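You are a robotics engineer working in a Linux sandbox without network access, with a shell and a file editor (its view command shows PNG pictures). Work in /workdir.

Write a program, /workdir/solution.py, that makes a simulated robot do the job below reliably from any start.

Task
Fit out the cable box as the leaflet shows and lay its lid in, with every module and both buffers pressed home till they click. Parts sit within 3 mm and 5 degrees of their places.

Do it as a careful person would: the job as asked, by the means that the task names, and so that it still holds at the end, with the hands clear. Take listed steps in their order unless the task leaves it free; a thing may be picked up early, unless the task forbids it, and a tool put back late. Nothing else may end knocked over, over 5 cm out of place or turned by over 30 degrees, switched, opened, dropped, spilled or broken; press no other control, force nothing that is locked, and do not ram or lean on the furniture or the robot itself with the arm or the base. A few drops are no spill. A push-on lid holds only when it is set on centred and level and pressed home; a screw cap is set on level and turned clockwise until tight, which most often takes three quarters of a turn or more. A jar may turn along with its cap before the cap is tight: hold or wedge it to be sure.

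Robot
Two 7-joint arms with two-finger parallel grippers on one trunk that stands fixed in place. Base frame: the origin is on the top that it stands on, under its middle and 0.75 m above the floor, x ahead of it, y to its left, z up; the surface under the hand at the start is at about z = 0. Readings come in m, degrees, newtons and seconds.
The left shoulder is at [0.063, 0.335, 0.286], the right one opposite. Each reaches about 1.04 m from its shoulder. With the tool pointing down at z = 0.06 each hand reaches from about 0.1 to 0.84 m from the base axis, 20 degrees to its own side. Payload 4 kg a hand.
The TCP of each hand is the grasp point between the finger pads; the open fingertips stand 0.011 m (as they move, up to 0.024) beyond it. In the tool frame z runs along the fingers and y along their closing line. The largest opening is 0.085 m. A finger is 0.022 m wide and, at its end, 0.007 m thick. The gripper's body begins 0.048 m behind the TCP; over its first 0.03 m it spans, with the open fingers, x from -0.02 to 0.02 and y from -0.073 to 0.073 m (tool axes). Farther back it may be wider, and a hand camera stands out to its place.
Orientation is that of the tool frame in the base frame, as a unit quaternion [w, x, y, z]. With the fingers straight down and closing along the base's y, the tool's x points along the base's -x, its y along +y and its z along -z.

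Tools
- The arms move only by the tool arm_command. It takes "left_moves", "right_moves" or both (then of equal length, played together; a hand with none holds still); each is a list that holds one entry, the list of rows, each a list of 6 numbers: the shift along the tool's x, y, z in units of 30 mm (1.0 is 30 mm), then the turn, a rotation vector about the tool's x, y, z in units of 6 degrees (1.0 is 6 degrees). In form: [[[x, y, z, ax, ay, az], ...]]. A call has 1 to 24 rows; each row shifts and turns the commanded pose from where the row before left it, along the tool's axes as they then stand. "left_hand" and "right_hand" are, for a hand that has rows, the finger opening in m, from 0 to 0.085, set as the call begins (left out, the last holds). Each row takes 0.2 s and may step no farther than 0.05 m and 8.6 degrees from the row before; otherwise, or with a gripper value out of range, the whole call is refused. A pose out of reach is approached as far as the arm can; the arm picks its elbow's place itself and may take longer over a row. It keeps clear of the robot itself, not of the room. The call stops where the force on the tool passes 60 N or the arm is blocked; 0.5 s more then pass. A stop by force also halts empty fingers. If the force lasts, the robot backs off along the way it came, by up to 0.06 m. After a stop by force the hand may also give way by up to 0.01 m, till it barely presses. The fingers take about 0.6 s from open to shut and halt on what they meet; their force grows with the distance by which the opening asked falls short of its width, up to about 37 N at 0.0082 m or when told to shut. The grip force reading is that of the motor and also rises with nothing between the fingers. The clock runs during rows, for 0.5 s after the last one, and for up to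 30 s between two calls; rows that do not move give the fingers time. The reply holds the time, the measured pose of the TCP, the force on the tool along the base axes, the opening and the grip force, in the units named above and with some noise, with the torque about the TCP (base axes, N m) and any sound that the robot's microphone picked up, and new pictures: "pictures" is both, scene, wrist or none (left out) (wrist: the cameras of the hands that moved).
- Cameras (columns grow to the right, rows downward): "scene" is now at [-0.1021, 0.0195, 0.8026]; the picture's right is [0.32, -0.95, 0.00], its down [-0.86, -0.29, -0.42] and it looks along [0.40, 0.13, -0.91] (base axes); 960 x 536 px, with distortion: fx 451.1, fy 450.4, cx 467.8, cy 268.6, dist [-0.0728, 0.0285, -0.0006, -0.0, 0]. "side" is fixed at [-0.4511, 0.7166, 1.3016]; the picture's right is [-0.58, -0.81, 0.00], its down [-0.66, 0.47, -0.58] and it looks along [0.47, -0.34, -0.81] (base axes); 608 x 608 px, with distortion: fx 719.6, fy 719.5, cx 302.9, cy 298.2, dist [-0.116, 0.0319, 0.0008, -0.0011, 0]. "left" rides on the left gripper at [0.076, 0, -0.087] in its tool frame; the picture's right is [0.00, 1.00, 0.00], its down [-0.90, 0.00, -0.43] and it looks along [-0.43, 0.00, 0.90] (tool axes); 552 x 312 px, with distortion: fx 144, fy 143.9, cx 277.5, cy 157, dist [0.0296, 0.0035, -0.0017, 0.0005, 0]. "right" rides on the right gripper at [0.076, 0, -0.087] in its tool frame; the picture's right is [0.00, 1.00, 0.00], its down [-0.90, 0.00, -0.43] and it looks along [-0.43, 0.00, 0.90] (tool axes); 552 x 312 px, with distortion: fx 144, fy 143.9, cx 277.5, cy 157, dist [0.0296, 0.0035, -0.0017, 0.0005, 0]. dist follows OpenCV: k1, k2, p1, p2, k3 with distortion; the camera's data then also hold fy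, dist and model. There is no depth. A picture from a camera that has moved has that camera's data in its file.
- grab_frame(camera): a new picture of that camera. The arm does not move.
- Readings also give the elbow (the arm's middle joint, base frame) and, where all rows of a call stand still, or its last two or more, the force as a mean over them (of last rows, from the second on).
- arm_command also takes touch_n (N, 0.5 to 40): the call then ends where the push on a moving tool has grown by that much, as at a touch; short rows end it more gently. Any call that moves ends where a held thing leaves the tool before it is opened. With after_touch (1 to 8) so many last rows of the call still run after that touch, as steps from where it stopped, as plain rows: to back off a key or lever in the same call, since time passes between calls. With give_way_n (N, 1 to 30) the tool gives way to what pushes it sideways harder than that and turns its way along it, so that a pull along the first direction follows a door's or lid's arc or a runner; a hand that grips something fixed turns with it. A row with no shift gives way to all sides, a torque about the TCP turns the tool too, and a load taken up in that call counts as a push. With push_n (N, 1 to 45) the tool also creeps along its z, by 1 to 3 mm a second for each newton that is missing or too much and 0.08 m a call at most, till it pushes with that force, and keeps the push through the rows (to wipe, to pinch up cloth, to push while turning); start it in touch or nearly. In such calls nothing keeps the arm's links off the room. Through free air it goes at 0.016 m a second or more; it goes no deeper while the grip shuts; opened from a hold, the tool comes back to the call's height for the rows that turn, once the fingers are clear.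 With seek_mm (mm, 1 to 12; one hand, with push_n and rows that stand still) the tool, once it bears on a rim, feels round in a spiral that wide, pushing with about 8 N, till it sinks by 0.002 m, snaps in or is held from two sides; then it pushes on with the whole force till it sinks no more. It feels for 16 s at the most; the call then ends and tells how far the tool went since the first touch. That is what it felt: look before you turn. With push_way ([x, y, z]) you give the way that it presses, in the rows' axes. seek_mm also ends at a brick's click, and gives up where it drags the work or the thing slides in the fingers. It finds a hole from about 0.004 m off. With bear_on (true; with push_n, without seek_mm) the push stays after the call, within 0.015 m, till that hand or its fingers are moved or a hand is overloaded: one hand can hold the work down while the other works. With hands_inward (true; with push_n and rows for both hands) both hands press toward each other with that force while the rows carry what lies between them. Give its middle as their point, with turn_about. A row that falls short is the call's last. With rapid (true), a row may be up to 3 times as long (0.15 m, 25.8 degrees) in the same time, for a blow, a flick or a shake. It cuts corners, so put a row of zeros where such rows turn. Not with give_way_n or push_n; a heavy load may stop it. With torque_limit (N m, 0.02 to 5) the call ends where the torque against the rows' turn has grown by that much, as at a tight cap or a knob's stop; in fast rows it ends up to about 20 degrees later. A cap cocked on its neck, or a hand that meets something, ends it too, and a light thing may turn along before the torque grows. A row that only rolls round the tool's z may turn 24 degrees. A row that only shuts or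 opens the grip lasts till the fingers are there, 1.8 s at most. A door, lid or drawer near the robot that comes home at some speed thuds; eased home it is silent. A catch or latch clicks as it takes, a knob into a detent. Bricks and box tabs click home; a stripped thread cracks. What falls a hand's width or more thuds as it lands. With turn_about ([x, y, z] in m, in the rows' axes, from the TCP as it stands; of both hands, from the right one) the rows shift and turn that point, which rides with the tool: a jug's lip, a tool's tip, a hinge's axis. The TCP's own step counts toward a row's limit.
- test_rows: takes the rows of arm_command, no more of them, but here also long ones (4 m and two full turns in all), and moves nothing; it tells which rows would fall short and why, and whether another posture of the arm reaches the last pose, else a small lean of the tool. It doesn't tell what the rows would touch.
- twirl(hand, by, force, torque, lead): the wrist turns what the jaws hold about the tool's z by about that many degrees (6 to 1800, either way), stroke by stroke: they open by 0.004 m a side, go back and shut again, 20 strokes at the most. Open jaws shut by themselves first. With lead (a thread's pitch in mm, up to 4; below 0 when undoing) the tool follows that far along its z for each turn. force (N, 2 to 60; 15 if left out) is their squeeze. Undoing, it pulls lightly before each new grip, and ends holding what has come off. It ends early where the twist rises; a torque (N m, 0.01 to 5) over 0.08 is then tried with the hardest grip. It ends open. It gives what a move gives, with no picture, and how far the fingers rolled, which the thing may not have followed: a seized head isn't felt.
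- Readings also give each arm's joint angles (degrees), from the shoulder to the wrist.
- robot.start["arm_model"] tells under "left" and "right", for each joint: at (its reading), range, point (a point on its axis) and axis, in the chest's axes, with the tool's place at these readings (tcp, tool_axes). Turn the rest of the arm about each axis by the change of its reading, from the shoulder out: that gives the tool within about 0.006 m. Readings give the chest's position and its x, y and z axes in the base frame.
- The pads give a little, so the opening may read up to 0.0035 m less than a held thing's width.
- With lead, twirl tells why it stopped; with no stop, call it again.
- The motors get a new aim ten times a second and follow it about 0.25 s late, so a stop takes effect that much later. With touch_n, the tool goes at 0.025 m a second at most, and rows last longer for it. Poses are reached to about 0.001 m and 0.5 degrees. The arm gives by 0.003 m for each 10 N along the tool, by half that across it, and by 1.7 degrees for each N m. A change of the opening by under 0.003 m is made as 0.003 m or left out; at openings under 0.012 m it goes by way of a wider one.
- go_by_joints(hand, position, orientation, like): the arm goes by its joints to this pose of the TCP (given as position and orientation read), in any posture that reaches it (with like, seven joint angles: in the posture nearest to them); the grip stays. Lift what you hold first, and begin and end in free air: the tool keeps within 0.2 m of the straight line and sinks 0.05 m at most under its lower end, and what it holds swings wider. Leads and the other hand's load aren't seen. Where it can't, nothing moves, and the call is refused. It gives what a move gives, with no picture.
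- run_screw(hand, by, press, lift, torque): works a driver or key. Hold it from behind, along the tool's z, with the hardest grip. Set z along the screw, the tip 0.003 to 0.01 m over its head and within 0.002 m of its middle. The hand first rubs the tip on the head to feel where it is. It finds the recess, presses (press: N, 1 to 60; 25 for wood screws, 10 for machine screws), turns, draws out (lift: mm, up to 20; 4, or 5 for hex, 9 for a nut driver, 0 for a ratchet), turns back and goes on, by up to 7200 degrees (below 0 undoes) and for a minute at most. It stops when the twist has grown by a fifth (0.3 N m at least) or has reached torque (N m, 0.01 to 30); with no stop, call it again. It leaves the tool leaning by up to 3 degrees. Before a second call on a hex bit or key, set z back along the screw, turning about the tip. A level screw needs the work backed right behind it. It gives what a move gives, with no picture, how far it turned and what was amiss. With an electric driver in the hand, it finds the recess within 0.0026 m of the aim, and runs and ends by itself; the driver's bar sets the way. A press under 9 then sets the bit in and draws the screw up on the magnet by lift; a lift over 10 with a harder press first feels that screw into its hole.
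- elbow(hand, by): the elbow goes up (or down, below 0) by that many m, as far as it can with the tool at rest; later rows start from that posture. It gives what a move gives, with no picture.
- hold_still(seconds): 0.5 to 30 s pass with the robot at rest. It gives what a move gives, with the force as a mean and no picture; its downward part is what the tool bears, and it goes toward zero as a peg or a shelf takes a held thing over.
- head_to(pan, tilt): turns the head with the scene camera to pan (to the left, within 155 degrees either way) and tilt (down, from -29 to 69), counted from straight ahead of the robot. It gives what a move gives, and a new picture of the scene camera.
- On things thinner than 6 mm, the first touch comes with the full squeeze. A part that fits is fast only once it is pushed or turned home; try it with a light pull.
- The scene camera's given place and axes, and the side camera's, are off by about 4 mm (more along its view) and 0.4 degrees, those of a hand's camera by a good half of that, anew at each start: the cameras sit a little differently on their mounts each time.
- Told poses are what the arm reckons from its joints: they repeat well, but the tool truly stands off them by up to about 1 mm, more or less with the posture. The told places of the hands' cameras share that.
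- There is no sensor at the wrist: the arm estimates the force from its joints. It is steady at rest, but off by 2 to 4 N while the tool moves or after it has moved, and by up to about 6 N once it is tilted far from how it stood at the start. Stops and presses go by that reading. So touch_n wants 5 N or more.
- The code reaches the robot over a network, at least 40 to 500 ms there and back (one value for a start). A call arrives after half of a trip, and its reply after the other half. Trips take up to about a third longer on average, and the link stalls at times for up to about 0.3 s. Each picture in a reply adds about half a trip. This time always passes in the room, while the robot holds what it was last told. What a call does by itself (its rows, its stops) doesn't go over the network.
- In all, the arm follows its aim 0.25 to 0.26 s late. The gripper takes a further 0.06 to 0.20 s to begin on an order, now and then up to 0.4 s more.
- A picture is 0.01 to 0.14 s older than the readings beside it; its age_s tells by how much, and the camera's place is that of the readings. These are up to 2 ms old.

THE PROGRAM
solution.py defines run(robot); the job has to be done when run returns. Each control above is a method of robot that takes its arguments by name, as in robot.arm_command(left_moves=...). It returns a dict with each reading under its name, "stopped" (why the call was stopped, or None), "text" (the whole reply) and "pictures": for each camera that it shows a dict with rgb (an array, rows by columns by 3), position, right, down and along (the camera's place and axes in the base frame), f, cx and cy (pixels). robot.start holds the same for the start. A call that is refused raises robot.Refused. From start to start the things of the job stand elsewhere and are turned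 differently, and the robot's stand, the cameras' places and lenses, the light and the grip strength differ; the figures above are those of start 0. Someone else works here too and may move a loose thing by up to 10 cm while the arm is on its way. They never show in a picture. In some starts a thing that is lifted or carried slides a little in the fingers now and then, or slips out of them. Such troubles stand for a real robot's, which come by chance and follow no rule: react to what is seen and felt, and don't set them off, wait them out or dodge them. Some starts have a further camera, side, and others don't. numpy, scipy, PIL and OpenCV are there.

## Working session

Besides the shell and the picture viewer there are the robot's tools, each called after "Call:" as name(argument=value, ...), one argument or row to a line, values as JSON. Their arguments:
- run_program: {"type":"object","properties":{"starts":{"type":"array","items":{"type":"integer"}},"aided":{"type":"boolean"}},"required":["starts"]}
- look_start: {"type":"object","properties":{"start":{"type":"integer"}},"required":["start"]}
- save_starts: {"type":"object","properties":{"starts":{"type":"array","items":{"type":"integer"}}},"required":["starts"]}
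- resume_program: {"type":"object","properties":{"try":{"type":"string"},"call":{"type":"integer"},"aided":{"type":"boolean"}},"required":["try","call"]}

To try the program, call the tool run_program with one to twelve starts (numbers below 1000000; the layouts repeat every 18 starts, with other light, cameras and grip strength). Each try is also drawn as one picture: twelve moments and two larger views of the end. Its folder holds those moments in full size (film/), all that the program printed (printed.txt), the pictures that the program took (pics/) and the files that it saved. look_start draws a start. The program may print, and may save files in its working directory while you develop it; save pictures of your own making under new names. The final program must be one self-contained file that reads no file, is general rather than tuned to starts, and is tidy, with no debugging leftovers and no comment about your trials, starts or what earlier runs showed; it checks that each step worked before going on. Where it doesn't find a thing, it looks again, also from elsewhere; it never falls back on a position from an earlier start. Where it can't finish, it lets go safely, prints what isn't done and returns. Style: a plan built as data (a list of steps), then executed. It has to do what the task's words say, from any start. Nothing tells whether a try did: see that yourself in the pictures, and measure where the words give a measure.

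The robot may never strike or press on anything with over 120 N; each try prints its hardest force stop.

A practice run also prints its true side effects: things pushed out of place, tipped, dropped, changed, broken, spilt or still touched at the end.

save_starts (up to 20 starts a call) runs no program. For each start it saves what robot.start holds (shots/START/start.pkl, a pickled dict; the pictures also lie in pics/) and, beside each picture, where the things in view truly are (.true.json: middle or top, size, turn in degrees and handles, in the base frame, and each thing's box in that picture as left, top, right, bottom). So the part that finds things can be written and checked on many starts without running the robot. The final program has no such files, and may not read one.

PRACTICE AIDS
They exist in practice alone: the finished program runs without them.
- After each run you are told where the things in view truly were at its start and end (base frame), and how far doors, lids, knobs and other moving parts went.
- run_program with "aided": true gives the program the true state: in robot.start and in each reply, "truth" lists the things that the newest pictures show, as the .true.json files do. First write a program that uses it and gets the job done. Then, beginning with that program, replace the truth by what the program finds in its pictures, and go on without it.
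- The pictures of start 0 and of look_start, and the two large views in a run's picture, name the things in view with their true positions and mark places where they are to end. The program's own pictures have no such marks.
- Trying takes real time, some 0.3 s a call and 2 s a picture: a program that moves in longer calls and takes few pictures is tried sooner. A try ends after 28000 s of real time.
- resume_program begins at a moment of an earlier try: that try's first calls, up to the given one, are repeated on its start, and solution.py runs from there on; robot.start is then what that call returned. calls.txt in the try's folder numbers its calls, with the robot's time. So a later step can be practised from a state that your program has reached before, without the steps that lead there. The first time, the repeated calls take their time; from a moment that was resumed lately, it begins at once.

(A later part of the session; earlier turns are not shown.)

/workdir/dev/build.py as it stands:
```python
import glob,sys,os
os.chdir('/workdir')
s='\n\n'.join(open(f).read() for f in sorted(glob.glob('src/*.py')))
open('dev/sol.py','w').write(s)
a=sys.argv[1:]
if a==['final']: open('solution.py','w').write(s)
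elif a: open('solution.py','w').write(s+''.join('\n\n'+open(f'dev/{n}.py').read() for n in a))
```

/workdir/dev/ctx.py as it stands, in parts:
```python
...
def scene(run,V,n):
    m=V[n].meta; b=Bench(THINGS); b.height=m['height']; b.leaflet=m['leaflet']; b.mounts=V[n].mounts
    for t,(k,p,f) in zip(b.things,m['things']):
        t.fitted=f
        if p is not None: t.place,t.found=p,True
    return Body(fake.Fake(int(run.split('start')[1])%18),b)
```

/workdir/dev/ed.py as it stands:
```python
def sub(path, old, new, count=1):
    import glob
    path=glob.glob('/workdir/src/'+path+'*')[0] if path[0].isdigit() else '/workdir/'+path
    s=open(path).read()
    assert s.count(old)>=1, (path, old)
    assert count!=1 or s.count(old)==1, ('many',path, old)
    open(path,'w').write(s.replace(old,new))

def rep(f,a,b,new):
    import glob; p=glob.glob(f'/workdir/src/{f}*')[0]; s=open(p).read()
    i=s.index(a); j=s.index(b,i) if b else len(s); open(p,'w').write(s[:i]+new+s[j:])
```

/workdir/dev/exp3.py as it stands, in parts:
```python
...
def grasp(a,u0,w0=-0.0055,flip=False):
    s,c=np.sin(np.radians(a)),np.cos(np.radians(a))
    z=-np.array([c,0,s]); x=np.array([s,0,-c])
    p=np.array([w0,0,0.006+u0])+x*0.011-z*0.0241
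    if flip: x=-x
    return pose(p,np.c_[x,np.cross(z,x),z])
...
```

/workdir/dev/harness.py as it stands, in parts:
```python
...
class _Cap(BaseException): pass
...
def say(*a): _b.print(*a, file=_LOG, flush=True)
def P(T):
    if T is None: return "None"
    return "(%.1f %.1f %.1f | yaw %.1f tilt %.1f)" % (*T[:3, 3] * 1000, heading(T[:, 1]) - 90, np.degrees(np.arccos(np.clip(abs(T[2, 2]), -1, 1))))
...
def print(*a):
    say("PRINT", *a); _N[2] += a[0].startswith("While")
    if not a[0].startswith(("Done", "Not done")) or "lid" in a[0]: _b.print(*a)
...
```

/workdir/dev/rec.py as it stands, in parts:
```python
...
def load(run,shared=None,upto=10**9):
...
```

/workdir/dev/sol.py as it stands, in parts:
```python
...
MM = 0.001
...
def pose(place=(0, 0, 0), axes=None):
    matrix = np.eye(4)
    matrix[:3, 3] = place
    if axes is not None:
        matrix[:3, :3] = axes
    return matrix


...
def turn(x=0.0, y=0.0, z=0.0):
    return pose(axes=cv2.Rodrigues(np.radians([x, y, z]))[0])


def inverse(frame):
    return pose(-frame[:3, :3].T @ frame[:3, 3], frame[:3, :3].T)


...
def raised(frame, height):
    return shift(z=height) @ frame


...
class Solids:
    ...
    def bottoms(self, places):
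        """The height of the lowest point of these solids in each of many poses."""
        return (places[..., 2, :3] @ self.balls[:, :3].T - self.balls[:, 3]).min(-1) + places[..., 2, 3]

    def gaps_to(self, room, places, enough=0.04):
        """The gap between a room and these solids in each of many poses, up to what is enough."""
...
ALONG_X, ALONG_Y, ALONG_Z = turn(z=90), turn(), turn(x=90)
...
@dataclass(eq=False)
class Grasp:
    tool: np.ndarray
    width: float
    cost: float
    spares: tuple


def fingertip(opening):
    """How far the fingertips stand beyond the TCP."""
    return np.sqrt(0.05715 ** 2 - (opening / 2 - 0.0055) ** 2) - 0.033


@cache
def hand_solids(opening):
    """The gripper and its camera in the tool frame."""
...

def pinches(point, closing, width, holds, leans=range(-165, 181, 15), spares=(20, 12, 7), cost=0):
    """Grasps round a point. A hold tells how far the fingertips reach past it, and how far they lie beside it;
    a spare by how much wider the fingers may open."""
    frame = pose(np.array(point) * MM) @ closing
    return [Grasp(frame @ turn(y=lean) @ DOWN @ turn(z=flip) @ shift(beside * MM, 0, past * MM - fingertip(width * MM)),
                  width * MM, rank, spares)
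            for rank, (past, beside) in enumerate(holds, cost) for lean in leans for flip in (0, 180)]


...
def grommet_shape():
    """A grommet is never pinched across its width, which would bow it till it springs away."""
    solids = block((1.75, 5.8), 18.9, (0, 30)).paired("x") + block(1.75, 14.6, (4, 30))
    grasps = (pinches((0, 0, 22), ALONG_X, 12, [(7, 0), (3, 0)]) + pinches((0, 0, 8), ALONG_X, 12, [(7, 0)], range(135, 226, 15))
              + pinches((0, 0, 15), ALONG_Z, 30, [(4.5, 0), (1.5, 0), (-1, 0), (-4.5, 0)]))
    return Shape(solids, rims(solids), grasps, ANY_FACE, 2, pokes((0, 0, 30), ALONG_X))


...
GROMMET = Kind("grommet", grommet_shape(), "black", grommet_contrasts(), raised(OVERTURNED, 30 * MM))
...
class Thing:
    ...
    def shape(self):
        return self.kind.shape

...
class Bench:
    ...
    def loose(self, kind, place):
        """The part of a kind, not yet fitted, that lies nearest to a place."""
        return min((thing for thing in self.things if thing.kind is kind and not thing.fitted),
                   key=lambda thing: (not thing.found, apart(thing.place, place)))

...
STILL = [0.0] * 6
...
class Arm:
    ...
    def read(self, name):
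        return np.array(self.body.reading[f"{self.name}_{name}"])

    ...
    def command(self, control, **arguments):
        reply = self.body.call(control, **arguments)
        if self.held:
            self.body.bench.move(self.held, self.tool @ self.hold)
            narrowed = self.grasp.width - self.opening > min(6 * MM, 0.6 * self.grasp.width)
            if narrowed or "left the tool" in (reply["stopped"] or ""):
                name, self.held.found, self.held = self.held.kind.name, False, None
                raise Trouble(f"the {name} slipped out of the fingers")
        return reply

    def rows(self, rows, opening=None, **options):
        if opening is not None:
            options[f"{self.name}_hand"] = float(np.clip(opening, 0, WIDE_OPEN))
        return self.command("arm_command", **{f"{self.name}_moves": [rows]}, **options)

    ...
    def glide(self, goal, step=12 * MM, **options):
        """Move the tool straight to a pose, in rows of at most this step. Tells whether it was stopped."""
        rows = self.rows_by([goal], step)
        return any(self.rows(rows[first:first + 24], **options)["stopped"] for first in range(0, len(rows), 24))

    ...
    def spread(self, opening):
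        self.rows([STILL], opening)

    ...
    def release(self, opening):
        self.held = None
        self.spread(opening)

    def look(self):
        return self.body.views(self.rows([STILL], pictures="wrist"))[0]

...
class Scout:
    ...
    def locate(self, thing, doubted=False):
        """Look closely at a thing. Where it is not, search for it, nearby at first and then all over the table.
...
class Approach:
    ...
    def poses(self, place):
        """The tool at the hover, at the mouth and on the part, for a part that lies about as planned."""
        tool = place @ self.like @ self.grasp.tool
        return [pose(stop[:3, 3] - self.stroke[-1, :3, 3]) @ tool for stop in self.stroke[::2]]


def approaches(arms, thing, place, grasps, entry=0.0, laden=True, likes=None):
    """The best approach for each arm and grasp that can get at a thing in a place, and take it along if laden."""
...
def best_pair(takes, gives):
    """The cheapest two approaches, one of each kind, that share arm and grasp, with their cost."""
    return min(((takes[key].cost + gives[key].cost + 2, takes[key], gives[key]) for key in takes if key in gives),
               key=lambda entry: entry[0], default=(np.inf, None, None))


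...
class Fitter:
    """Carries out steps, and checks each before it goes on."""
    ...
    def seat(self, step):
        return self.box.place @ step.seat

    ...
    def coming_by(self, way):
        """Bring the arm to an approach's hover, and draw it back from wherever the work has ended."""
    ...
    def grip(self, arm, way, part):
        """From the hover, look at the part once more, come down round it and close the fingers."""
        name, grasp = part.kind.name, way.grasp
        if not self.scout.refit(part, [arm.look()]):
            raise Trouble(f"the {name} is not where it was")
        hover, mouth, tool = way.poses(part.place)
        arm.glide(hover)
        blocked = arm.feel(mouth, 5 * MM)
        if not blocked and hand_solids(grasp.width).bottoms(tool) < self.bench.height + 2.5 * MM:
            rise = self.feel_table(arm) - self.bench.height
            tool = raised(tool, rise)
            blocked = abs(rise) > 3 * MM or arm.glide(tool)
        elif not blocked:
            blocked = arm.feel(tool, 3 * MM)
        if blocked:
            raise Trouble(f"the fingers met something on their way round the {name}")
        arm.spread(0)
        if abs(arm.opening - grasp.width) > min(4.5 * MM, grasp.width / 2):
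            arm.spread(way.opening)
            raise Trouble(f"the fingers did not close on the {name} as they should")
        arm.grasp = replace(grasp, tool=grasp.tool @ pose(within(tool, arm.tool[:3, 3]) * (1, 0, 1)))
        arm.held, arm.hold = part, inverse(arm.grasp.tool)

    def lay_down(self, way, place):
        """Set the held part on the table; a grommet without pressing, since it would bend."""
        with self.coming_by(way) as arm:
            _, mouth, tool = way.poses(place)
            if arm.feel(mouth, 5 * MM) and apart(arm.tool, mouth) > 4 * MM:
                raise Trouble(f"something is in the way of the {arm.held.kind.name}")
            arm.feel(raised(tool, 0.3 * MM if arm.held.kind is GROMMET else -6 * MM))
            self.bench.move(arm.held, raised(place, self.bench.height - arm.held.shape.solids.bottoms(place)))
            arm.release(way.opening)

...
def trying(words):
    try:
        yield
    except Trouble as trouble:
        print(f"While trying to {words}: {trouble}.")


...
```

```bash
cd /workdir && grep -n " move \|PRINT\| top\|misfit" runs/030_start58/log.txt | cut -c1-200; for n in $(grep -n "PRINT While" runs/030_start58/log.txt | cut -d: -f1); do sed -n "$((n-5)),$((n-1))p" runs/030_start58/log.txt | sed -e "s/'//g" -e 's/ q \[[^]]*\]//' -e 's/, like: \[[^]]*\]//' | cut -c1-150; echo; done
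```

```text
44: move grommet right via (-258.7 10.1 10.2 | yaw -90.0 tilt 90.0) take 1.8 (-260.4 13.7 18.2 | yaw 73.1 tilt 30.0) op50 give 4.0 (-273.7 -11.0 22.4 | yaw -90.0 tilt 60.0) op50 27.2s
65:PRINT While trying to slide a grommet into the right notch: the grommet slipped out of the fingers.
101: move grommet right via (-185.3 75.9 10.2 | yaw 0.0 tilt 90.0) take 1.9 (-236.3 -69.7 18.2 | yaw 56.8 tilt 30.0) op50 give 3.8 (-206.4 60.9 22.4 | yaw -180.0 tilt 60.0) op50 22.1s
120:PRINT While trying to slide a grommet into the right notch: the grommet slipped out of the fingers.
156: move grommet right via (-185.3 75.9 10.2 | yaw 0.0 tilt 90.0) take 1.9 (-208.5 -79.7 18.2 | yaw 70.8 tilt 30.0) op50 give 3.8 (-206.4 60.9 22.4 | yaw -180.0 tilt 60.0) op50 22.9s
175:PRINT While trying to slide a grommet into the right notch: the grommet slipped out of the fingers.
212: move grommet left via (294.6 -198.4 10.2 | yaw -180.0 tilt 90.0) take 1.9 (-197.9 -49.7 18.2 | yaw -93.1 tilt 30.0) op50 give 3.6 (273.5 -183.4 22.4 | yaw -180.0 tilt 60.0) op50 27.5s
229:PRINT While trying to slide a grommet into the right notch: the grommet slipped out of the fingers.
265: move grommet right via (-170.3 60.9 10.2 | yaw -90.0 tilt 90.0) take 1.9 (-165.0 -104.1 18.2 | yaw 41.7 tilt 30.0) op50 give 4.5 (-185.3 39.8 22.4 | yaw -90.0 tilt 60.0) op42 28.6s
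298: move grommet right SEAT take 1.7 (-205.0 61.2 22.4 | yaw -181.6 tilt 45.0) op32 give 1.4 (114.1 -518.8 53.5 | yaw -224.6 tilt 45.0) op24 0.6s
338: misfit grommet aside 1.7 high 5.2 askew 0.4
350: misfit grommet aside 0.4 high -0.0 askew 0.8
360: top grommet -0.1
369: misfit grommet aside 0.7 high -0.0 askew 0.6
370:PRINT Done: slide a grommet into the right notch.
380: move frame right SEAT take 0.3 (266.7 85.4 19.0 | yaw -49.5 tilt 15.0) op38 give 1.0 (262.5 -439.7 62.0 | yaw -134.6 tilt 15.0) op38 0.3s
416: misfit frame aside 0.9 high -3.9 askew 0.1
428: misfit frame aside 2.3 high -0.0 askew 0.2
429:PRINT Done: set the frame on the box.
442: move buffer right via (243.0 -4.0 -2.3 | yaw -45.0 tilt 90.0) take 2.2 (66.5 -50.0 19.0 | yaw -24.1 tilt 30.0) op32 give 1.6 (247.6 -8.7 19.0 | yaw -225.0 tilt 30.0) op32 18.8s
475: move buffer right SEAT take 2.2 (270.6 -20.1 14.0 | yaw -47.6 tilt 60.0) op32 give 1.7 (290.4 -294.5 65.5 | yaw -239.8 tilt 30.0) op20 4.4s
524: misfit buffer aside 1.0 high -1.1 askew 0.8
536: misfit buffer aside 1.5 high 1.2 askew 6.2
551: top buffer -1.3
552:PRINT Done: click a buffer into the left hole.
565: move buffer left via (249.3 -19.4 -2.3 | yaw 90.0 tilt 90.0) take 3.0 (-75.6 -53.8 19.0 | yaw 83.4 tilt 30.0) op32 give 1.7 (249.3 -12.7 19.0 | yaw -270.0 tilt 30.0) op32 22.6s
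599: move buffer right SEAT take 3.0 (250.0 11.9 14.0 | yaw 88.5 tilt 60.0) op32 give 1.8 (115.2 -475.7 65.5 | yaw -209.4 tilt 30.0) op20 4.4s
648: misfit buffer aside 0.6 high -1.4 askew 0.6
660: misfit buffer aside 1.7 high 0.9 askew 8.6
672: top buffer -5.9
673:PRINT Done: click a buffer into the right hole.
682: move lid left SEAT take 2.3 (481.3 -218.7 23.3 | yaw -230.3 tilt 30.0) op27 give 2.5 (232.3 -400.6 84.3 | yaw 45.1 tilt 30.0) op27 0.9s
723: misfit lid aside 0.4 high 0.0 askew 0.5
735: misfit lid aside 1.4 high 0.0 askew 0.0
748: top frame -0.0
758: top lid 0.1
767: misfit lid aside 2.0 high 0.1 askew 0.0
768:PRINT Done: lay the lid into the frame.
   c348 t1135 cpu31 arm {right_moves: 1} (-260.1 13.4 23.7 | yaw 72.7 tilt 30.4) F [0.9, 1.2, 1.6] w29.6   
   c349 t1137 cpu31 arm {right_moves: 6} (-260.9 13.6 85.2 | yaw 73.4 tilt 29.9) F [1.0, 0.6, 1.7] w29.6   
   c350 t1141 cpu31 go_ {hand: right} (-91.8 -158.0 129.6 | yaw 5.4 tilt 0.4) F [-0.2, 1.3, 0.9] w29.6   
   c351 t1143 cpu31 go_ {hand: right} (-6.2 -132.7 226.8 | yaw -17.8 tilt 0.2) F [0.8, 1.0, 0.8] w29.6   
   c352 t1146 cpu31 go_ {hand: right} (-256.3 -47.9 171.3 | yaw -43.4 tilt 25.6) F [-0.6, 1.4, 2.2] w0.0 [heard: thud] stopped (right hand): the held 

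   c387 t1247 cpu57 arm {right_moves: 9, touch_n: 6} (-237.2 -69.6 15.2 | yaw 56.8 tilt 30.2) F [0.7, 0.9, 2.4] w49.6  stopped in row 4 (right hand): 
   c388 t1248 cpu57 arm {right_moves: 1} (-236.1 -69.6 18.2 | yaw 56.8 tilt 30.2) F [1.1, 0.3, 2.3] w49.6   
   c389 t1249 cpu57 arm {right_moves: 1, right_hand: 0.0} (-235.9 -69.9 18.9 | yaw 56.8 tilt 29.8) F [0.4, -0.4, 3.0] w29.6   
   c390 t1249 cpu57 arm {right_moves: 1} (-235.1 -70.6 26.9 | yaw 56.6 tilt 29.9) F [4.0, -5.7, 14.7] w25.6   
   c391 t1250 cpu57 arm {right_moves: 5} (-237.0 -68.5 33.6 | yaw 56.9 tilt 29.9) F [-0.2, -0.8, 2.7] w0.0  stopped in row 2 (right hand): the force o

   c426 t1358 cpu83 arm {right_moves: 9, touch_n: 6} (-208.6 -79.6 15.0 | yaw 70.8 tilt 30.2) F [0.6, 0.4, 2.4] w50.8  stopped in row 3 (right hand): 
   c427 t1359 cpu83 arm {right_moves: 1} (-208.1 -79.5 18.7 | yaw 70.8 tilt 30.2) F [0.0, 0.3, 2.0] w50.4   
   c428 t1360 cpu83 arm {right_moves: 1, right_hand: 0.0} (-208.5 -79.5 19.1 | yaw 70.8 tilt 29.9) F [-0.6, 0.3, 3.7] w29.6   
   c429 t1361 cpu83 arm {right_moves: 1} (-207.3 -79.5 23.1 | yaw 70.8 tilt 29.9) F [0.0, 0.4, 0.5] w29.6   
   c430 t1362 cpu83 arm {right_moves: 6} (-209.1 -80.5 77.1 | yaw 70.8 tilt 29.7) F [0.8, 0.4, 2.0] w0.0  stopped in row 6 (right hand): the held thin

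   c464 t1465 cpu114 arm {left_moves: 1} (-196.5 -50.7 18.1 | yaw -93.4 tilt 30.0) F [0.2, -0.1, 0.5] w50.4   
   c465 t1466 cpu114 arm {left_moves: 1, left_hand: 0.0} (-196.3 -50.7 18.2 | yaw -93.1 tilt 30.0) F [0.7, -0.2, 0.9] w29.6   
   c466 t1467 cpu114 arm {left_moves: 2} (-196.0 -50.7 24.1 | yaw -93.1 tilt 30.0) F [-0.3, 0.4, 1.1] w29.6   
   c467 t1469 cpu114 arm {left_moves: 6} (-198.6 -49.4 84.2 | yaw -93.1 tilt 30.0) F [-0.1, 0.0, 0.1] w29.6   
   c468 t1473 cpu117 go_ {hand: left} (-198.7 -49.8 84.0 | yaw -93.1 tilt 30.0) F [-1.0, -0.9, 1.6] w0.0  stopped (left hand): the held thing left the
```

```bash
cd /workdir/dev && python - <<'EOF'
from ed import sub, rep
sub('25','''    spares: tuple
''','''    spares: tuple
    shut: float = 0.0
''')
sub('25',', cost=0):',', cost=0, shut=0):')
sub('25','may open."""','may open, and shut to what opening they are driven."""')
sub('25','rank, spares)','rank, spares, shut * MM)')
sub('25','(-1, 0), (-4.5, 0)]))','(-1, 0), (-4.5, 0)], shut=27))')
sub('55','min(6 * MM, 0.6 * self.grasp.width)','min(6 * MM, 0.6 * (self.grasp.width - self.grasp.shut))')
sub('75','''        arm.spread(0)
        if abs(arm.opening - grasp.width) > min(4.5 * MM, grasp.width / 2):''','''        arm.spread(grasp.shut)
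        if abs(arm.opening - grasp.width) > min(4.5 * MM, (grasp.width - grasp.shut) / 2):''')
sub('25','ALONG_Z, 30, [(4.5','ALONG_Z, 29.7, [(4.5')
sub('25','shut=27','shut=26.5')
EOF
cd ..; cat > dev/x_flat.py <<'EOF'
def _flat_test(self, step):
    bench, body = self.bench, self.body
    part = bench.loose(GROMMET, self.seat(step)); shape = part.shape
    def ways(place, grasps): return approaches(body.arms, part, place, grasps)
    spot = np.array([0.2946, -0.1834, bench.height])
    def fetch():
        self.scout.locate(part)
        if np.linalg.norm(part.middle - spot) < 0.04: return
        grasps = pinches((0, 0, 15), ALONG_Z, 29.7, [(5, 0)], [90, -90], shut=26.5)
        takes = ways(part.place, grasps)
        cost, take, give, place = min(((*best_pair(takes, ways(p, grasps)), p) for p in [pose(spot) @ turn(z=y) @ shape.rests[1] for y in (90, 270)]), key=lambda e: e[0])
        say(" X fetch", cost, P(take.stroke[-1]), P(give.stroke[-1]))
        with self.coming_by(take) as arm: self.grip(arm, take, part)
        self.lay_down(give, place)
        self.scout.locate(part)
    for tilt, past, beside, shut in eval(open('/workdir/dev/flat.txt').read()):
        _N[2] = 0
        with trying("test"):
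            fetch()
            grasps = [g for s in (1, -1) for g in pinches((0, 0, 15), ALONG_Z, 29.7, [(past, s * beside)], [90 - tilt, -90 + tilt, 90 + tilt, -90 - tilt], shut=shut)]
            take = min(ways(part.place, grasps).values(), key=lambda w: w.cost + 500 * hand_solids(0.03).bottoms(w.stroke[-1]), default=None)
            if not take: say(" X none", tilt, past, beside, shut); continue
            with self.coming_by(take) as arm:
                self.grip(arm, take, part); ws = [arm.opening]; low = arm.tool; place = part.place
                say(" X test", arm.name, tilt, past, beside, shut, "bottom %.1f" % ((hand_solids(0.0297).bottoms(low) - bench.height) * 1e3), "gf", arm.read("grip_force"))
                arm.look()
                try:
                    for h in (3, 15):
                        arm.glide(raised(low, h * MM)); ws.append(arm.opening)
                    arm.look()
                    for _ in range(3):
                        arm.rows([STILL] * 24); ws.append(arm.opening)
                    arm.look()
                    arm.glide(raised(low, 1 * MM)); ws.append(arm.opening)
                finally: say(" X widths", (np.array(ws + [arm.opening]) * 1e3).round(1))
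                arm.release(take.opening); part.place = place
    raise _Cap()
Fitter.carry_out = _flat_test
EOF
echo "[(30,-1,0,26.5),(45,-4.5,0,26.5),(30,-1,0,26.5),(45,-4.5,0,26.5),(45,3.5,8,26.5),(30,-1,0,24),(45,-4.5,0,24),(45,3.5,8,0),(45,-4.5,0,0),(30,-1,0,0)]" > dev/flat.txt; python dev/build.py harness resume x_flat;  grep -h " hold \[" runs/025_start58/log.txt runs/030_start58/log.txt | awk 'NR%2{printf "%s;", $0}' | cut -c1-900
```

```text
 hold [-0.4  0.6 -0.1] [0.  0.  0.1]; hold [0.5 0.1 2.1] [ 0.  -0.  -0.1]; hold [-0.2  0.3 -0. ] [-0.   0.   0.1]; hold [-0.6  0.5 -0.2] [ 0.   0.  -0.1]; hold [-0.4  0.3 -0.2] [0.  0.  0.1]; hold [-0.1  0.4 -0. ] [ 0. -0.  0.]; hold [0.  0.5 0. ] [ 0. -0.  0.]; hold [1.6 0.2 5.9] [ 2.   0.1 -0.4]; hold [-0.   0.2  0. ] [-0.  0.  0.]; hold [1.2 0.  2. ] [ 0.  0. -0.]; hold [-0.6  0.7 -0. ] [-0.2 -0.1 -0. ];
```

Call:
resume_program(
  try="025_start58",
  call=407,
)

```text
start 58: the program ran to its end; ended at 1654 s after 333 calls; force stops 0; side effects: none; picture: runs/031_start58/film.png
truly, at the start (base frame, m): cable box middle [0.214, -0.392, 0.02], turned -134.0 degrees; cord grommet middle [-0.123, 0.013, 0.006], turned 178.0 degrees; cord grommet middle [-0.249, -0.048, 0.006], turned 90.0 degrees; flap frame middle [0.222, 0.044, 0.002], turned -49.0 degrees; flap lid middle [0.488, -0.227, 0.0], turned -50.0 degrees; switch module middle [0.421, -0.387, 0.008], turned 90.0 degrees; socket module middle [0.571, -0.589, 0.008], turned -47.0 degrees; socket module middle [0.432, -0.526, 0.008], turned -153.0 degrees; charger module middle [0.138, -0.192, 0.008], turned 28.0 degrees; data module middle [0.498, -0.464, 0.008], turned -40.0 degrees; lid buffer middle [-0.074, -0.051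, -0.002], turned 80.0 degrees; cable box leaflet middle [0.493, 0.044, 0.124], turned -49.0 degrees
truly, at the end (base frame, m): cable box middle [0.217, -0.397, 0.02], turned -135.0 degrees; cord grommet middle [0.328, -0.285, 0.034], turned 45.0 degrees; cord grommet middle [0.292, -0.208, -0.003], turned 71.0 degrees; flap frame middle [0.222, 0.044, 0.002], turned -49.0 degrees; flap lid middle [0.488, -0.227, 0.0], turned -50.0 degrees; switch module middle [0.302, -0.327, 0.017], turned -134.0 degrees; socket module middle [0.226, -0.406, 0.017], turned -134.0 degrees; socket module middle [0.264, -0.367, 0.016], turned -134.0 degrees; charger module middle [0.187, -0.445, 0.017], turned 45.0 degrees; data module middle [0.148, -0.485, 0.017], turned -135.0 degrees; lid buffer middle [-0.074, -0.051, -0.002], turned 80.0 degrees; cable box leaflet middle [0.493, 0.044, 0.124], turned -49.0 degrees; buffer holder middle [0.101, 0.021, -0.003], turned -50.0 degrees
While trying to test: the grommet slipped out of the fingers.
While trying to test: the grommet slipped out of the fingers.
While trying to test: the grommet slipped out of the fingers.
```

```bash
cd /workdir && grep " X \|PRINT\|^   view" runs/031_start58/log.txt | awk '/view/{printf " v%s",$2; next}{printf "\n%s",$0}' | cut -c1-130; echo
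```

```text
 v0 v1 v2 v3 v4 v5 v6 v7 v8 v9 v10
 X fetch 3.9809383211497336 (-257.0 25.5 15.5 | yaw 73.0 tilt 0.0) (294.6 -183.4 15.5 | yaw -180.0 tilt 0.0) v11 v12 v13 v14
 X test right 30 -1 0 26.5 bottom 1.7 gf 7.7 v15 v16 v17
 X widths [29.6 29.6 29.6 29.6 29.6 29.6 29.6 29.6] v18 v19 v20
 X test right 45 -4.5 0 26.5 bottom 1.2 gf 7.2 v21 v22 v23
 X widths [29.6 29.6 29.6 29.6 29.6 29.6 29.6 29.6] v24 v25 v26
 X test right 30 -1 0 26.5 bottom 0.8 gf 7.5 v27 v28 v29
 X widths [29.6 29.6 29.6 29.6 29.6 29.6 29.6 29.6] v30 v31 v32
 X test right 45 -4.5 0 26.5 bottom 1.1 gf 7.5 v33 v34 v35
 X widths [29.6 29.6 29.6 29.6 29.6 29.6 29.6 29.6] v36 v37 v38
 X test right 45 3.5 8 26.5 bottom 1.9 gf 7.6 v39
 X widths [29.6 29.6 26.8]
PRINT While trying to test: the grommet slipped out of the fingers. v40 v41 v42 v43 v44 v45 v46 v47 v48 v49
 X test left 30 -1 0 24 bottom 0.8 gf 15.0 v50 v51 v52
 X widths [29.6 29.6 29.6 29.6 29.6 29.6 29.6 29.6] v53 v54 v55
 X test left 45 -4.5 0 24 bottom 1.0 gf 15.3 v56
 X widths [29.6 29.6 29.6 23.6]
PRINT While trying to test: the grommet slipped out of the fingers. v57 v58 v59 v60 v61 v62 v63 v64 v65 v66
 X test left 45 3.5 8 0 bottom 1.2 gf 24.8 v67 v68 v69
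 X widths [29.6 29.6 29.6 29.6 29.6 29.6 29.6 29.6] v70 v71 v72
 X test left 45 -4.5 0 0 bottom 1.2 gf 24.6 v73 v74 v75
 X widths [29.6 29.6 29.6 29.6 29.6 29.6 29.6 29.6] v76 v77 v78
 X test left 30 -1 0 0 bottom 3.1 gf 24.8 v79
 X widths [29.2  1.6]
PRINT While trying to test: the grommet slipped out of the fingers.
```

```bash
cd /workdir/dev && python - <<'EOF'
from ed import sub, rep
sub('25','''class Grasp:
    tool: np.ndarray
    width: float
    cost: float
    spares: tuple
    shut: float = 0.0
''','''class Grasp:
    """The tool's pose in a part's frame. A light grasp squeezes little and reaches as far down as the table allows."""
    tool: np.ndarray
    width: float
    cost: float
    spares: tuple
    light: bool = False

    @property
    def squeeze(self):
        """By how much the opening asked falls short of the part's width."""
        return 3.2 * MM if self.light else self.width
''')
sub('25',', cost=0, shut=0):',', cost=0, light=False):')
sub('25','may open, and shut to what opening they are driven."""','may open."""')
sub('25','rank, spares, shut * MM)','rank, spares, light)')
sub('25',', shut=26.5))',', spares=(9,), light=True))')
sub('55','0.6 * (self.grasp.width - self.grasp.shut)','0.6 * self.grasp.squeeze')
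sub('75','''        arm.spread(grasp.shut)
        if abs(arm.opening - grasp.width) > min(4.5 * MM, (grasp.width - grasp.shut) / 2):''','''        arm.spread(grasp.width - grasp.squeeze)
        if abs(arm.opening - grasp.width) > min(4.5 * MM, grasp.squeeze / 2):''')
sub('75','blocked = abs(rise) > 3 * MM or arm.glide(tool)','blocked = abs(rise) > 3 * MM or (not grasp.light and arm.glide(tool))')
sub('75','''            _, mouth, tool = way.poses(place)
''','''            mouth, tool = way.poses(place)[1], place @ way.like @ inverse(arm.hold)
''')
EOF
cd ..; sed -i 's/, shut=26.5)/, spares=(9,), light=True)/; s/, shut=shut)/, spares=(9,), light=True)/' dev/x_flat.py
echo "[(30,-1,0,1),(45,-4.5,0,1)]*5" > dev/flat.txt; python dev/build.py harness resume x_flat
```

```text
(no output)
```

Call:
resume_program(
  try="025_start58",
  call=407,
)

```text
start 58: the program crashed; ended at 1082 s after 27 calls; force stops 0; side effects: none; picture: runs/032_start58/film.png
truly, at the start (base frame, m): cable box middle [0.214, -0.392, 0.02], turned -134.0 degrees; cord grommet middle [-0.123, 0.013, 0.006], turned 178.0 degrees; cord grommet middle [-0.249, -0.048, 0.006], turned 90.0 degrees; flap frame middle [0.222, 0.044, 0.002], turned -49.0 degrees; flap lid middle [0.488, -0.227, 0.0], turned -50.0 degrees; switch module middle [0.421, -0.387, 0.008], turned 90.0 degrees; socket module middle [0.571, -0.589, 0.008], turned -47.0 degrees; socket module middle [0.432, -0.526, 0.008], turned -153.0 degrees; charger module middle [0.138, -0.192, 0.008], turned 28.0 degrees; data module middle [0.498, -0.464, 0.008], turned -40.0 degrees; lid buffer middle [-0.074, -0.051, -0.002], turned 80.0 degrees; cable box leaflet middle [0.493, 0.044, 0.124],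 turned -49.0 degrees
truly, at the end (base frame, m): cable box middle [0.217, -0.397, 0.02], turned -135.0 degrees; cord grommet middle [0.328, -0.285, 0.034], turned 45.0 degrees; cord grommet middle [-0.257, 0.025, -0.003], turned 165.0 degrees; flap frame middle [0.222, 0.044, 0.002], turned -49.0 degrees; flap lid middle [0.488, -0.227, 0.0], turned -50.0 degrees; switch module middle [0.302, -0.327, 0.017], turned -134.0 degrees; socket module middle [0.226, -0.406, 0.017], turned -134.0 degrees; socket module middle [0.264, -0.367, 0.016], turned -134.0 degrees; charger module middle [0.187, -0.445, 0.017], turned 45.0 degrees; data module middle [0.148, -0.485, 0.017], turned -135.0 degrees; lid buffer middle [-0.074, -0.051, -0.002], turned 80.0 degrees; buffer holder middle [0.101, 0.021, -0.003], turned -50.0 degrees
Traceback (most recent call last):
  File "solution.py", line 2330, in run
    try: _run(robot)
         ~~~~^^^^^^^
  File "solution.py", line 2221, in run
    fitter.carry_out(steps[0])
    ~~~~~~~~~~~~~~~~^^^^^^^^^^
  File "solution.py", line 2362, in _flat_test
    fetch()
    ~~~~~^^
  File "solution.py", line 2355, in fetch
    say(" X fetch", cost, P(take.stroke[-1]), P(give.stroke[-1]))
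                            ^^^^^^^^^^^
AttributeError: 'NoneType' object has no attribute 'stroke'
```

```bash
cd /workdir && cat src/45_planner.py src/60_survey.py; grep -n "pinches" dev/x_flat.py; tail -3 runs/032_start58/log.txt
```

```text
# ---------------------------------------------------------------- keeping clear of things

MARGIN = 10 * MM
LINK_RADIUS = 0.07
SWIVELS = (0, 25, -25, 50, -50)
ELBOW_UP_FOLDS = ((8, 139, 33), (22, 118, 40), (-8, 130, 58), (8, 90, 82))
UPRIGHT_FOLDS = ((-12, 25, 15), (8, 25, 15))
MAST = (drum(55, (0, 45)) + rod((0, 0, 0), (0, 0, 0.06), 0.042) + block((-112, 82), 32, (82, 102))
        + block((-100, -50), 25, (100, 118)) + rod((0, 0, 0.1), (-0.155, 0, 0.72), 0.024)
        + rod((-0.13, 0, 0.78), (-0.11, 0, 0.85), 0.1))


def link_solids(chain, posture):
    """An arm without its hand."""
    joints = chain.forward(np.array([posture]))[1][0]
    return rod(chain.shoulder, joints[3], 0.06) + rod(joints[3], joints[5], 0.055)


def foot_solids(chain):
    foot = pose((*chain.shoulder[:2], 0))
    return (rod((0, 0, 0), (0, 0, 0.2), 0.048) + rod((0, 0, 0.22), (0, 0, 0.29), 0.068)
            + block(51, 51, (0, 3)) + block((-62, -30), 28, (0, 110), 8)).moved(foot)


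class Clearance:
    """Tells how near one arm, with what it holds, comes to the room, and finds ways through it."""

    def __init__(self, chain, room, floor, hand):
        self.chain, self.room, self.floor, self.hand = chain, room, floor, hand

    def of_hand(self, tools):
        return np.minimum(self.hand.gaps_to(self.room, tools), self.hand.bottoms(tools) - self.floor)

    def of_links(self, postures):
        joints = self.chain.forward(postures)[1]
        centres = np.concatenate([np.linspace(joints[:, 1], joints[:, 3], 9)[4:],
                                  np.linspace(joints[:, 3], joints[:, 5], 7)[1:]])
        return np.minimum(self.room.gaps(centres), centres[..., 2] - self.floor).min(0) - LINK_RADIUS

    def of_arm(self, postures):
        postures = np.asarray(postures)
        return np.minimum(self.of_hand(self.chain.forward(postures)[0]), self.of_links(postures))

    def postures(self, strokes):
        """For each stroke, a row of tool poses, the posture to begin it in and its cost, infinite if out of reach."""
        chosen, costs = np.zeros((len(strokes), 7)), np.full(len(strokes), np.inf)
        wrists = strokes[..., :3, 3] - self.chain.hand * strokes[..., :3, 2] - self.chain.shoulder
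        near = (np.abs(np.linalg.norm(wrists, axis=-1) - 0.485) < 0.245).all(1)
        for swivel, bend in itertools.product(SWIVELS, (1, -1)):
            open_ = np.flatnonzero(near & np.isinf(costs))
            if not len(open_):
                break
            found, slack = self.chain.solve(strokes[open_].reshape(-1, 4, 4), swivel, bend)
            good = (slack > 2) & (found[:, 3] > 20) & (np.abs(found[:, 4]) < 125) & (np.abs(found[:, 5]) > 8)
            good[good] = self.of_links(found[good]) > MARGIN
            cost = np.where(good, 4 / np.maximum(slack, 1) + np.abs(found[:, 6]) / 400 + abs(swivel) / 20, np.inf)
            found = found.reshape(len(open_), -1, 7)
            smooth = np.ptp(found, axis=1).max(1) < 60
            chosen[open_], costs[open_] = found[:, 0], np.where(smooth, cost.reshape(len(open_), -1).max(1), np.inf)
        return chosen, costs

    def passes(self, start, end):
        postures = np.linspace(start, end, 3 + int(np.abs(end - start).max() / 2))
        return all(gaps.min() > min(MARGIN, gaps[0] - MM, max(gaps[-1] - MM, 0))
                   for gaps in (self.of_links(postures), self.of_hand(self.chain.forward(postures)[0])))

    def waypoints(self, start, goal, strays):
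        """Postures by which a route may lead: over its ends, folded ones, and so many strays round each of them."""
        postures = []
        for end in (start, goal):
            tool = self.chain.forward(end[None])[0][0]
            lifted, slack = self.chain.solve([raised(tool, height) for height in (0.04, 0.1, 0.2, 0.3)],
                                             end[2] * self.chain.signs[2], np.sign(end[5] * self.chain.signs[5]))
            postures += list(lifted[slack > 1])
        for swing in np.unique(np.clip(np.add.outer((start[0], goal[0]), (-40, 0, 40)), -170, 170)):
            postures += [folded(swing, fold, roll) for fold in ELBOW_UP_FOLDS + UPRIGHT_FOLDS
                         for roll in (start[6], goal[6])]
        postures = np.vstack([postures, np.random.default_rng(0).normal(np.repeat([start, goal] * 8 + postures, strays, 0), 15)])
        return list(postures[(self.of_arm(postures) > MARGIN) & (self.chain.slack(postures) > 2)])

    def route(self, start, goal, peril=None, strays=0):
        """The shortest and least perilous chain of postures from start to goal whose straight joint moves are clear."""
        nodes = np.array([start, goal] + self.waypoints(start, goal, strays))
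        costs = np.linalg.norm((nodes[:, None] - nodes) * (1, 1, 1, 1, 0.6, 0.6, 0.4), axis=2) + 5
        if peril:
            passing = np.linspace(nodes[:, None], nodes, 9)[1:4:2].reshape(-1, 7)
            perils = peril(self.chain.forward(passing)[0][:, :3, 3]).reshape(2, *costs.shape).mean(0)
            costs *= 1 + (perils + perils.T) / 2
        checked = set()
        while True:
            lengths, previous = dijkstra(costs, indices=1, return_predecessors=True)
            if np.isinf(lengths[0]):
                if strays > 2:
                    raise Trouble("there is no clear way for the arm")
                return self.route(start, goal, peril, strays + 2)
            path = [0]
            while path[-1] != 1:
                path.append(previous[path[-1]])
            for leg in zip(path, path[1:]):
                if leg not in checked and not self.passes(*nodes[list(leg)]):
                    costs[leg] = costs[leg[::-1]] = np.inf
                    break
                checked.add(leg)
            else:
                return nodes[path]


def folded(swing, fold, roll):
    return np.array([swing, fold[0], 0, fold[1], 0, fold[2], roll], float)
# ---------------------------------------------------------------- where to look from

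HAND_CAMERA = pose((0.076, 0, -0.087), np.transpose([(0, 1, 0), (-0.9026, 0, -0.4305), (-0.4305, 0, 0.9026)]))
SURVEY_HEIGHT = 0.17


def in_sight(tool, points, blinds):
    """Which points a hand's camera would show well, clear of its fingers."""
    camera = tool @ HAND_CAMERA
    x, y, z = within(camera, points).T
    shown = (np.abs(x) < 1.45 * z) & (y > -0.9 * z) & (y < 0.06 * z) & (x * x + y * y + z * z < 0.39 ** 2)
    shown[shown] = ~blinds.hide(camera[:3, 3], points[shown])
    return shown


def survey(body, earlier=(), around=None):
    """Views that cover the table, or its part around a point, above all where the earlier ones do not."""
    bench, blinds = body.bench, body.blinds()
    cells = bench.chart(0.025, 0.02).points(bench.height + 0.01).reshape(-1, 3)
    cells = cells[blinds.gaps(cells) > 0.012]
    if around is not None:
        cells = cells[np.linalg.norm((cells - around)[:, :2], axis=1) < 0.17]
    need = np.where(within(bench.leaflet, cells)[:, 1] < -0.06, 1.0, 0.3)
    for view in earlier:
        shown = view.sees(cells) & (view.grain(cells) < 2.7 * MM) & ~blinds.hide(view.eye, cells)
        need[shown] *= 0.6
    tools = np.array([pose(point) @ turn(z=yaw) @ DOWN for yaw in range(0, 360, 45)
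                      for point in bench.chart(0.09, 0.02).points(bench.height + SURVEY_HEIGHT).reshape(-1, 3)])
    stands = []
    for arm in body.free_arms():
        clearance = arm.clearance()
        postures, costs = clearance.postures(tools[:, None])
        usable = np.flatnonzero(costs < 1)
        stands += [(arm, postures[index], costs[index], in_sight(tools[index], cells, blinds))
                   for index in usable[clearance.of_hand(tools[usable]) > 0.035]]
    chosen, enough = [], 0.006 * need.sum()
    while stands and len(chosen) < (12 if around is None else 4):
        arm, posture, _, shown = max(stands, key=lambda stand: need[stand[3]].sum() * (1 - 0.4 * stand[2]))
        if need[shown].sum() <= enough:
            break
        need[shown] *= 0.2
        chosen.append((arm, posture))
        stands = [stand for stand in stands if stand[0] is not arm or np.abs(stand[1] - posture).max() > 20]
    views = []
    for arm in sorted(body.arms, key=lambda arm: arm.parked):
        postures = sorted((posture for owner, posture in chosen if owner is arm), key=lambda posture: posture[0])
        for posture in postures:
            with suppress(Trouble):
                arm.travel(posture)
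                views.append(arm.look())
    return views


def close_views(body, middle, radius, blinds, count=2):
    """Views from nearby of what lies round a point, each from another side."""
    options = np.array(list(itertools.product(range(0, 360, 30), (0, 20, -20, 45, -45), (0, 0.7, -0.7),
                                              np.array([0.135, 0.18, 0.24, 0.33]) + 0.55 * radius)))
    tools = np.array([pose(middle) @ turn(z=yaw) @ turn(y=lean) @ DOWN
                      @ pose(-carry(HAND_CAMERA, unit(np.array([aside, -0.15, 1])) * distance))
                      for yaw, lean, aside, distance in options])
    eyes = (tools @ HAND_CAMERA)[:, :3, 3]
    sights = unit(eyes - middle)
    hidden = np.mean([blinds.hide(middle + (spoke + (0, 0, 0.1)) * radius / 2, eyes) for spoke in spokes(6)], 0)
    faults = (10 * options[:, 3] + 0.6 * np.abs(options[:, 2]) + np.abs(options[:, 1]) / 90 + 6 * hidden
              + 3 * np.abs(sights[:, 2] - 0.87))
    stands = []
    for arm in body.free_arms():
        clearance = arm.clearance()
        postures, costs = clearance.postures(tools[:, None])
        costs += faults + 0.7 * (not arm.other.parked) + np.abs(postures - arm.read("joint angles")).max(1) / 300
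        usable = np.flatnonzero(np.isfinite(costs))
        stands += [(costs[index], sights[index], arm, postures[index])
                   for index in usable[clearance.of_hand(tools[usable]) > 1.2 * MARGIN]]
    views = []
    for _ in range(count + 2):
        if not stands or len(views) == count:
            break
        _, sight, arm, posture = min(stands, key=lambda stand: stand[0])
        stands = [(cost + 3 * ramp(other @ sight, 0.75, 1) + 0.5 * (owner is not arm), other, owner, angles)
                  for cost, other, owner, angles in stands]
        with suppress(Trouble):
            arm.travel(posture)
            views.append(arm.look())
    return views
9:        grasps = pinches((0, 0, 15), ALONG_Z, 29.7, [(5, 0)], [90, -90], spares=(9,), light=True)
20:            grasps = [g for s in (1, -1) for g in pinches((0, 0, 15), ALONG_Z, 29.7, [(past, s * beside)], [90 - tilt, -90 + tilt, 90 + tilt, -90 - tilt], spares=(9,), light=True)]
   c334 t1082 cpu4 arm {'left_moves': 1, 'pictures': 'wrist'} (-250.5 15.5 59.7 | yaw -59.9 tilt 20.0) q [146, 38, -4, 110, 38, 38, 60] F [1.4, 1.1, 1.9] w0.0   
   view 10 left
 note grommet (-271.4 29.9 -2.9 | yaw -16.9 tilt 90.0) sup 0.79 shown 91 score 0.67 ok
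```

```bash
cd /workdir && cat src/20_solids.py dev/ctx.py; grep " note" runs/031_start58/log.txt | head -4
```

```text
# ---------------------------------------------------------------- solids

CORNERS = np.array(list(itertools.product((-1, 1), repeat=3)))


class Solids:
    """A union of boxes, each given as (pose, half sizes, radius by which it is grown and rounded)."""

    def __init__(self, parts=()):
        self.parts = list(parts)

    def __add__(self, other):
        return Solids(self.parts + other.parts)

    def moved(self, frame):
        return Solids((frame @ place, half, radius) for place, half, radius in self.parts)

    def paired(self, axis):
        """These solids together with their mirror image along an axis."""
        flip = np.diag(np.where(np.arange(4) == "xyz".index(axis), -1.0, 1.0))
        return self + Solids((flip @ place @ flip, half, radius) for place, half, radius in self.parts)

    def gaps(self, points):
        """The distance of each point from the surface, below zero inside."""
        flat = np.reshape(points, (-1, 3)).T
        nearest = np.full(flat.shape[1], np.inf)
        for place, half, radius in self.parts:
            over = np.abs(place[:3, :3].T @ (flat - place[:3, 3:])) - half[:, None]
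            gap = np.sqrt((np.maximum(over, 0) ** 2).sum(0)) + np.minimum(over.max(0), 0) - radius
            nearest = np.minimum(nearest, gap)
        return nearest.reshape(np.shape(points)[:-1])

    def reach(self, eye, rays):
        """How far each ray from the eye runs before it enters a solid, in lengths of the ray."""
        flat = np.reshape(rays, (-1, 3)).T
        nearest = np.full(flat.shape[1], np.inf)
        for place, half, radius in self.parts:
            pace = 1 / (place[:3, :3].T @ flat + 1e-12)
            middle, span = -within(place, eye)[:, None] * pace, (half + radius)[:, None] * np.abs(pace)
            enter, leave = (middle - span).max(0), (middle + span).min(0)
            nearest = np.where((enter > 0) & (enter < leave), np.minimum(nearest, enter), nearest)
        return nearest.reshape(np.shape(rays)[:-1])

    def hide(self, eye, points, depth=0.3 * MM):
        rays = points - eye
        return (1 - self.reach(eye, rays)) * np.linalg.norm(rays, axis=-1) > depth

    def corners(self):
        return np.vstack([carry(place, CORNERS * half) for place, half, _ in self.parts])

    @cached_property
    def balls(self):
        """Balls that fill the solids, as rows of x, y, z and radius."""
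        rows = []
        for place, half, radius in self.parts:
            core = half.min()
            spacing = max(1.6 * core + radius, half.max() / 6, 8 * MM)
            steps = [np.linspace(-end, end, 1 + int(np.ceil(2 * end / spacing))) for end in half - core]
            rows += [(*carry(place, centre), core + radius) for centre in itertools.product(*steps)]
            if not radius:
                rows += [(*corner, 0.0) for corner in carry(place, CORNERS * half)]
        return np.array(rows)

    def bottoms(self, places):
        """The height of the lowest point of these solids in each of many poses."""
        return (places[..., 2, :3] @ self.balls[:, :3].T - self.balls[:, 3]).min(-1) + places[..., 2, 3]

    def gaps_to(self, room, places, enough=0.04):
        """The gap between a room and these solids in each of many poses, up to what is enough."""
        flat = places.reshape(-1, 4, 4)
        centres = self.balls[:, :3] @ flat[:, :3, :3].transpose(0, 2, 1) + flat[:, None, :3, 3]
        lows, highs = (centres - self.balls[:, 3:]).min(1), (centres + self.balls[:, 3:]).max(1)
        nearest = np.full(len(flat), enough)
        for part in room.parts:
            place, half, radius = part
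            span = np.abs(place[:3, :3]) @ half + radius
            near = np.maximum(lows - place[:3, 3] - span, place[:3, 3] - span - highs).max(1) < nearest
            if near.any():
                gaps = Solids([part]).gaps(centres[near]) - self.balls[:, 3]
                nearest[near] = np.minimum(nearest[near], gaps.min(1))
        return nearest.reshape(places.shape[:-2])


def extent(*sides):
    """Rows of the low and the high ends of sides in millimetres; a single number n stands for -n to n."""
    return np.array([(-side, side) if np.isscalar(side) else side for side in sides]).T * MM


def block(x, y, z, radius=0):
    low, high = extent(x, y, z)
    return Solids([(pose((low + high) / 2), (high - low) / 2 - radius * MM, radius * MM)])


def rod(start, end, radius):
    way = np.subtract(end, start)
    slope = np.degrees(np.arctan2(np.hypot(*way[:2]), way[2]))
    place = pose(np.add(start, end) / 2) @ turn(z=heading(way)) @ turn(y=slope)
    return Solids([(place, np.array([0, 0, np.linalg.norm(way) / 2]), radius)])


def drum(radius, z):
    slat = block(radius * np.cos(np.pi / 8), radius * np.sin(np.pi / 8), z)
    return joined(slat.moved(turn(z=angle)) for angle in (0, 45, 90, 135))


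def joined(solids):
    return sum(solids, Solids())
from rec import *
import fake
cv2.setNumThreads(1)
def scene(run,V,n):
    m=V[n].meta; b=Bench(THINGS); b.height=m['height']; b.leaflet=m['leaflet']; b.mounts=V[n].mounts
    for t,(k,p,f) in zip(b.things,m['things']):
        t.fitted=f
        if p is not None: t.place,t.found=p,True
    return Body(fake.Fake(int(run.split('start')[1])%18),b)
 note grommet (-254.5 -31.4 -8.7 | yaw -87.4 tilt 0.0) sup 0.17 shown 102 score 0.08 REJECTED
 note box (216.8 -397.4 -8.7 | yaw -134.7 tilt 0.0) sup 0.93 shown 76 score 0.00 ok
 note grommet (-271.3 29.6 -2.9 | yaw -16.9 tilt 90.0) sup 0.87 shown 158 score 0.72 ok
 note grommet (-271.4 29.9 -2.9 | yaw -17.0 tilt 90.0) sup 0.79 shown 91 score 0.67 ok
```

```bash
cd /workdir/dev && cat > t_f.py <<'EOF'
from ctx import *
V=load('031_start58',upto=12); body=scene('031_start58',V,11); bench=body.bench
part=[t for t in bench.things if t.kind is GROMMET and not t.fitted][0]
print(part.place.round(4), bench.height)
for sp in (20,9):
    grasps = pinches((0, 0, 15), ALONG_Z, 29.7, [(5, 0)], [90, -90], spares=(sp,), light=True)
    print(sp,[(w.arm.name,round(w.cost,2)) for w in approaches(body.arms,part,part.place,grasps).values()])
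    for g in grasps: print(hand_solids(g.width+sp*MM).gaps_to(part.shape.solids, g.tool), hand_solids(g.width).bottoms(part.place@g.tool)-bench.height)
EOF
OMP_NUM_THREADS=1 python t_f.py
```

```text
[[ 0.      0.2931  0.9561 -0.2714]
 [-0.      0.9561 -0.2931  0.0299]
 [-1.      0.      0.     -0.0029]
 [ 0.      0.      0.      1.    ]] -0.008670905429202957
20 [('right', np.float64(1.76)), ('right', np.float64(1.76)), ('right', np.float64(1.5)), ('right', np.float64(1.5)), ('left', np.float64(0.54)), ('left', np.float64(0.54)), ('left', np.float64(0.18)), ('left', np.float64(0.18))]
0.009849999999999998 -0.36857996097905704
0.009849999999999998 -0.36857996097905704
0.009849999999999998 0.0007999999999999917
0.009849999999999994 0.0007999999999999917
9 [('right', np.float64(2.06)), ('right', np.float64(2.06)), ('right', np.float64(1.79)), ('right', np.float64(1.79)), ('left', np.float64(0.84)), ('left', np.float64(0.84)), ('left', np.float64(0.47)), ('left', np.float64(0.47))]
0.0043499999999999945 -0.36857996097905704
0.0043499999999999945 -0.36857996097905704
0.0043499999999999945 0.0007999999999999917
0.004349999999999993 0.0007999999999999917
```

```bash
cd /workdir/dev && cat >> t_f.py <<'EOF'
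spot = np.array([0.2946, -0.1834, bench.height])
for y in (90,270):
    p=pose(spot) @ turn(z=y) @ part.shape.rests[1]
    print([(w.arm.name,round(w.cost,2)) for w in approaches(body.arms,part,p,grasps).values()])
    print(best_pair(approaches(body.arms,part,part.place,grasps),approaches(body.arms,part,p,grasps))[0])
EOF
OMP_NUM_THREADS=1 python t_f.py | tail -4; grep " note" ../runs/032_start58/log.txt; sed -n 2347,2356p ../solution.py
```

```text
[]
inf
[]
inf
 note grommet (-247.1 -30.7 -8.7 | yaw -267.9 tilt 0.0) sup 0.15 shown 107 score 0.07 REJECTED
 note box (216.7 -397.4 -8.7 | yaw -134.8 tilt 0.0) sup 0.92 shown 76 score 0.00 ok
 note grommet (-271.1 29.4 -2.9 | yaw -16.9 tilt 90.0) sup 0.89 shown 158 score 0.74 ok
 note grommet (-271.4 29.9 -2.9 | yaw -16.9 tilt 90.0) sup 0.79 shown 91 score 0.67 ok
    def ways(place, grasps): return approaches(body.arms, part, place, grasps)
    spot = np.array([0.2946, -0.1834, bench.height])
    def fetch():
        self.scout.locate(part)
        if np.linalg.norm(part.middle - spot) < 0.04: return
        grasps = pinches((0, 0, 15), ALONG_Z, 29.7, [(5, 0)], [90, -90], spares=(9,), light=True)
        takes = ways(part.place, grasps)
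        cost, take, give, place = min(((*best_pair(takes, ways(p, grasps)), p) for p in [pose(spot) @ turn(z=y) @ shape.rests[1] for y in (90, 270)]), key=lambda e: e[0])
        say(" X fetch", cost, P(take.stroke[-1]), P(give.stroke[-1]))
        with self.coming_by(take) as arm: self.grip(arm, take, part)
```

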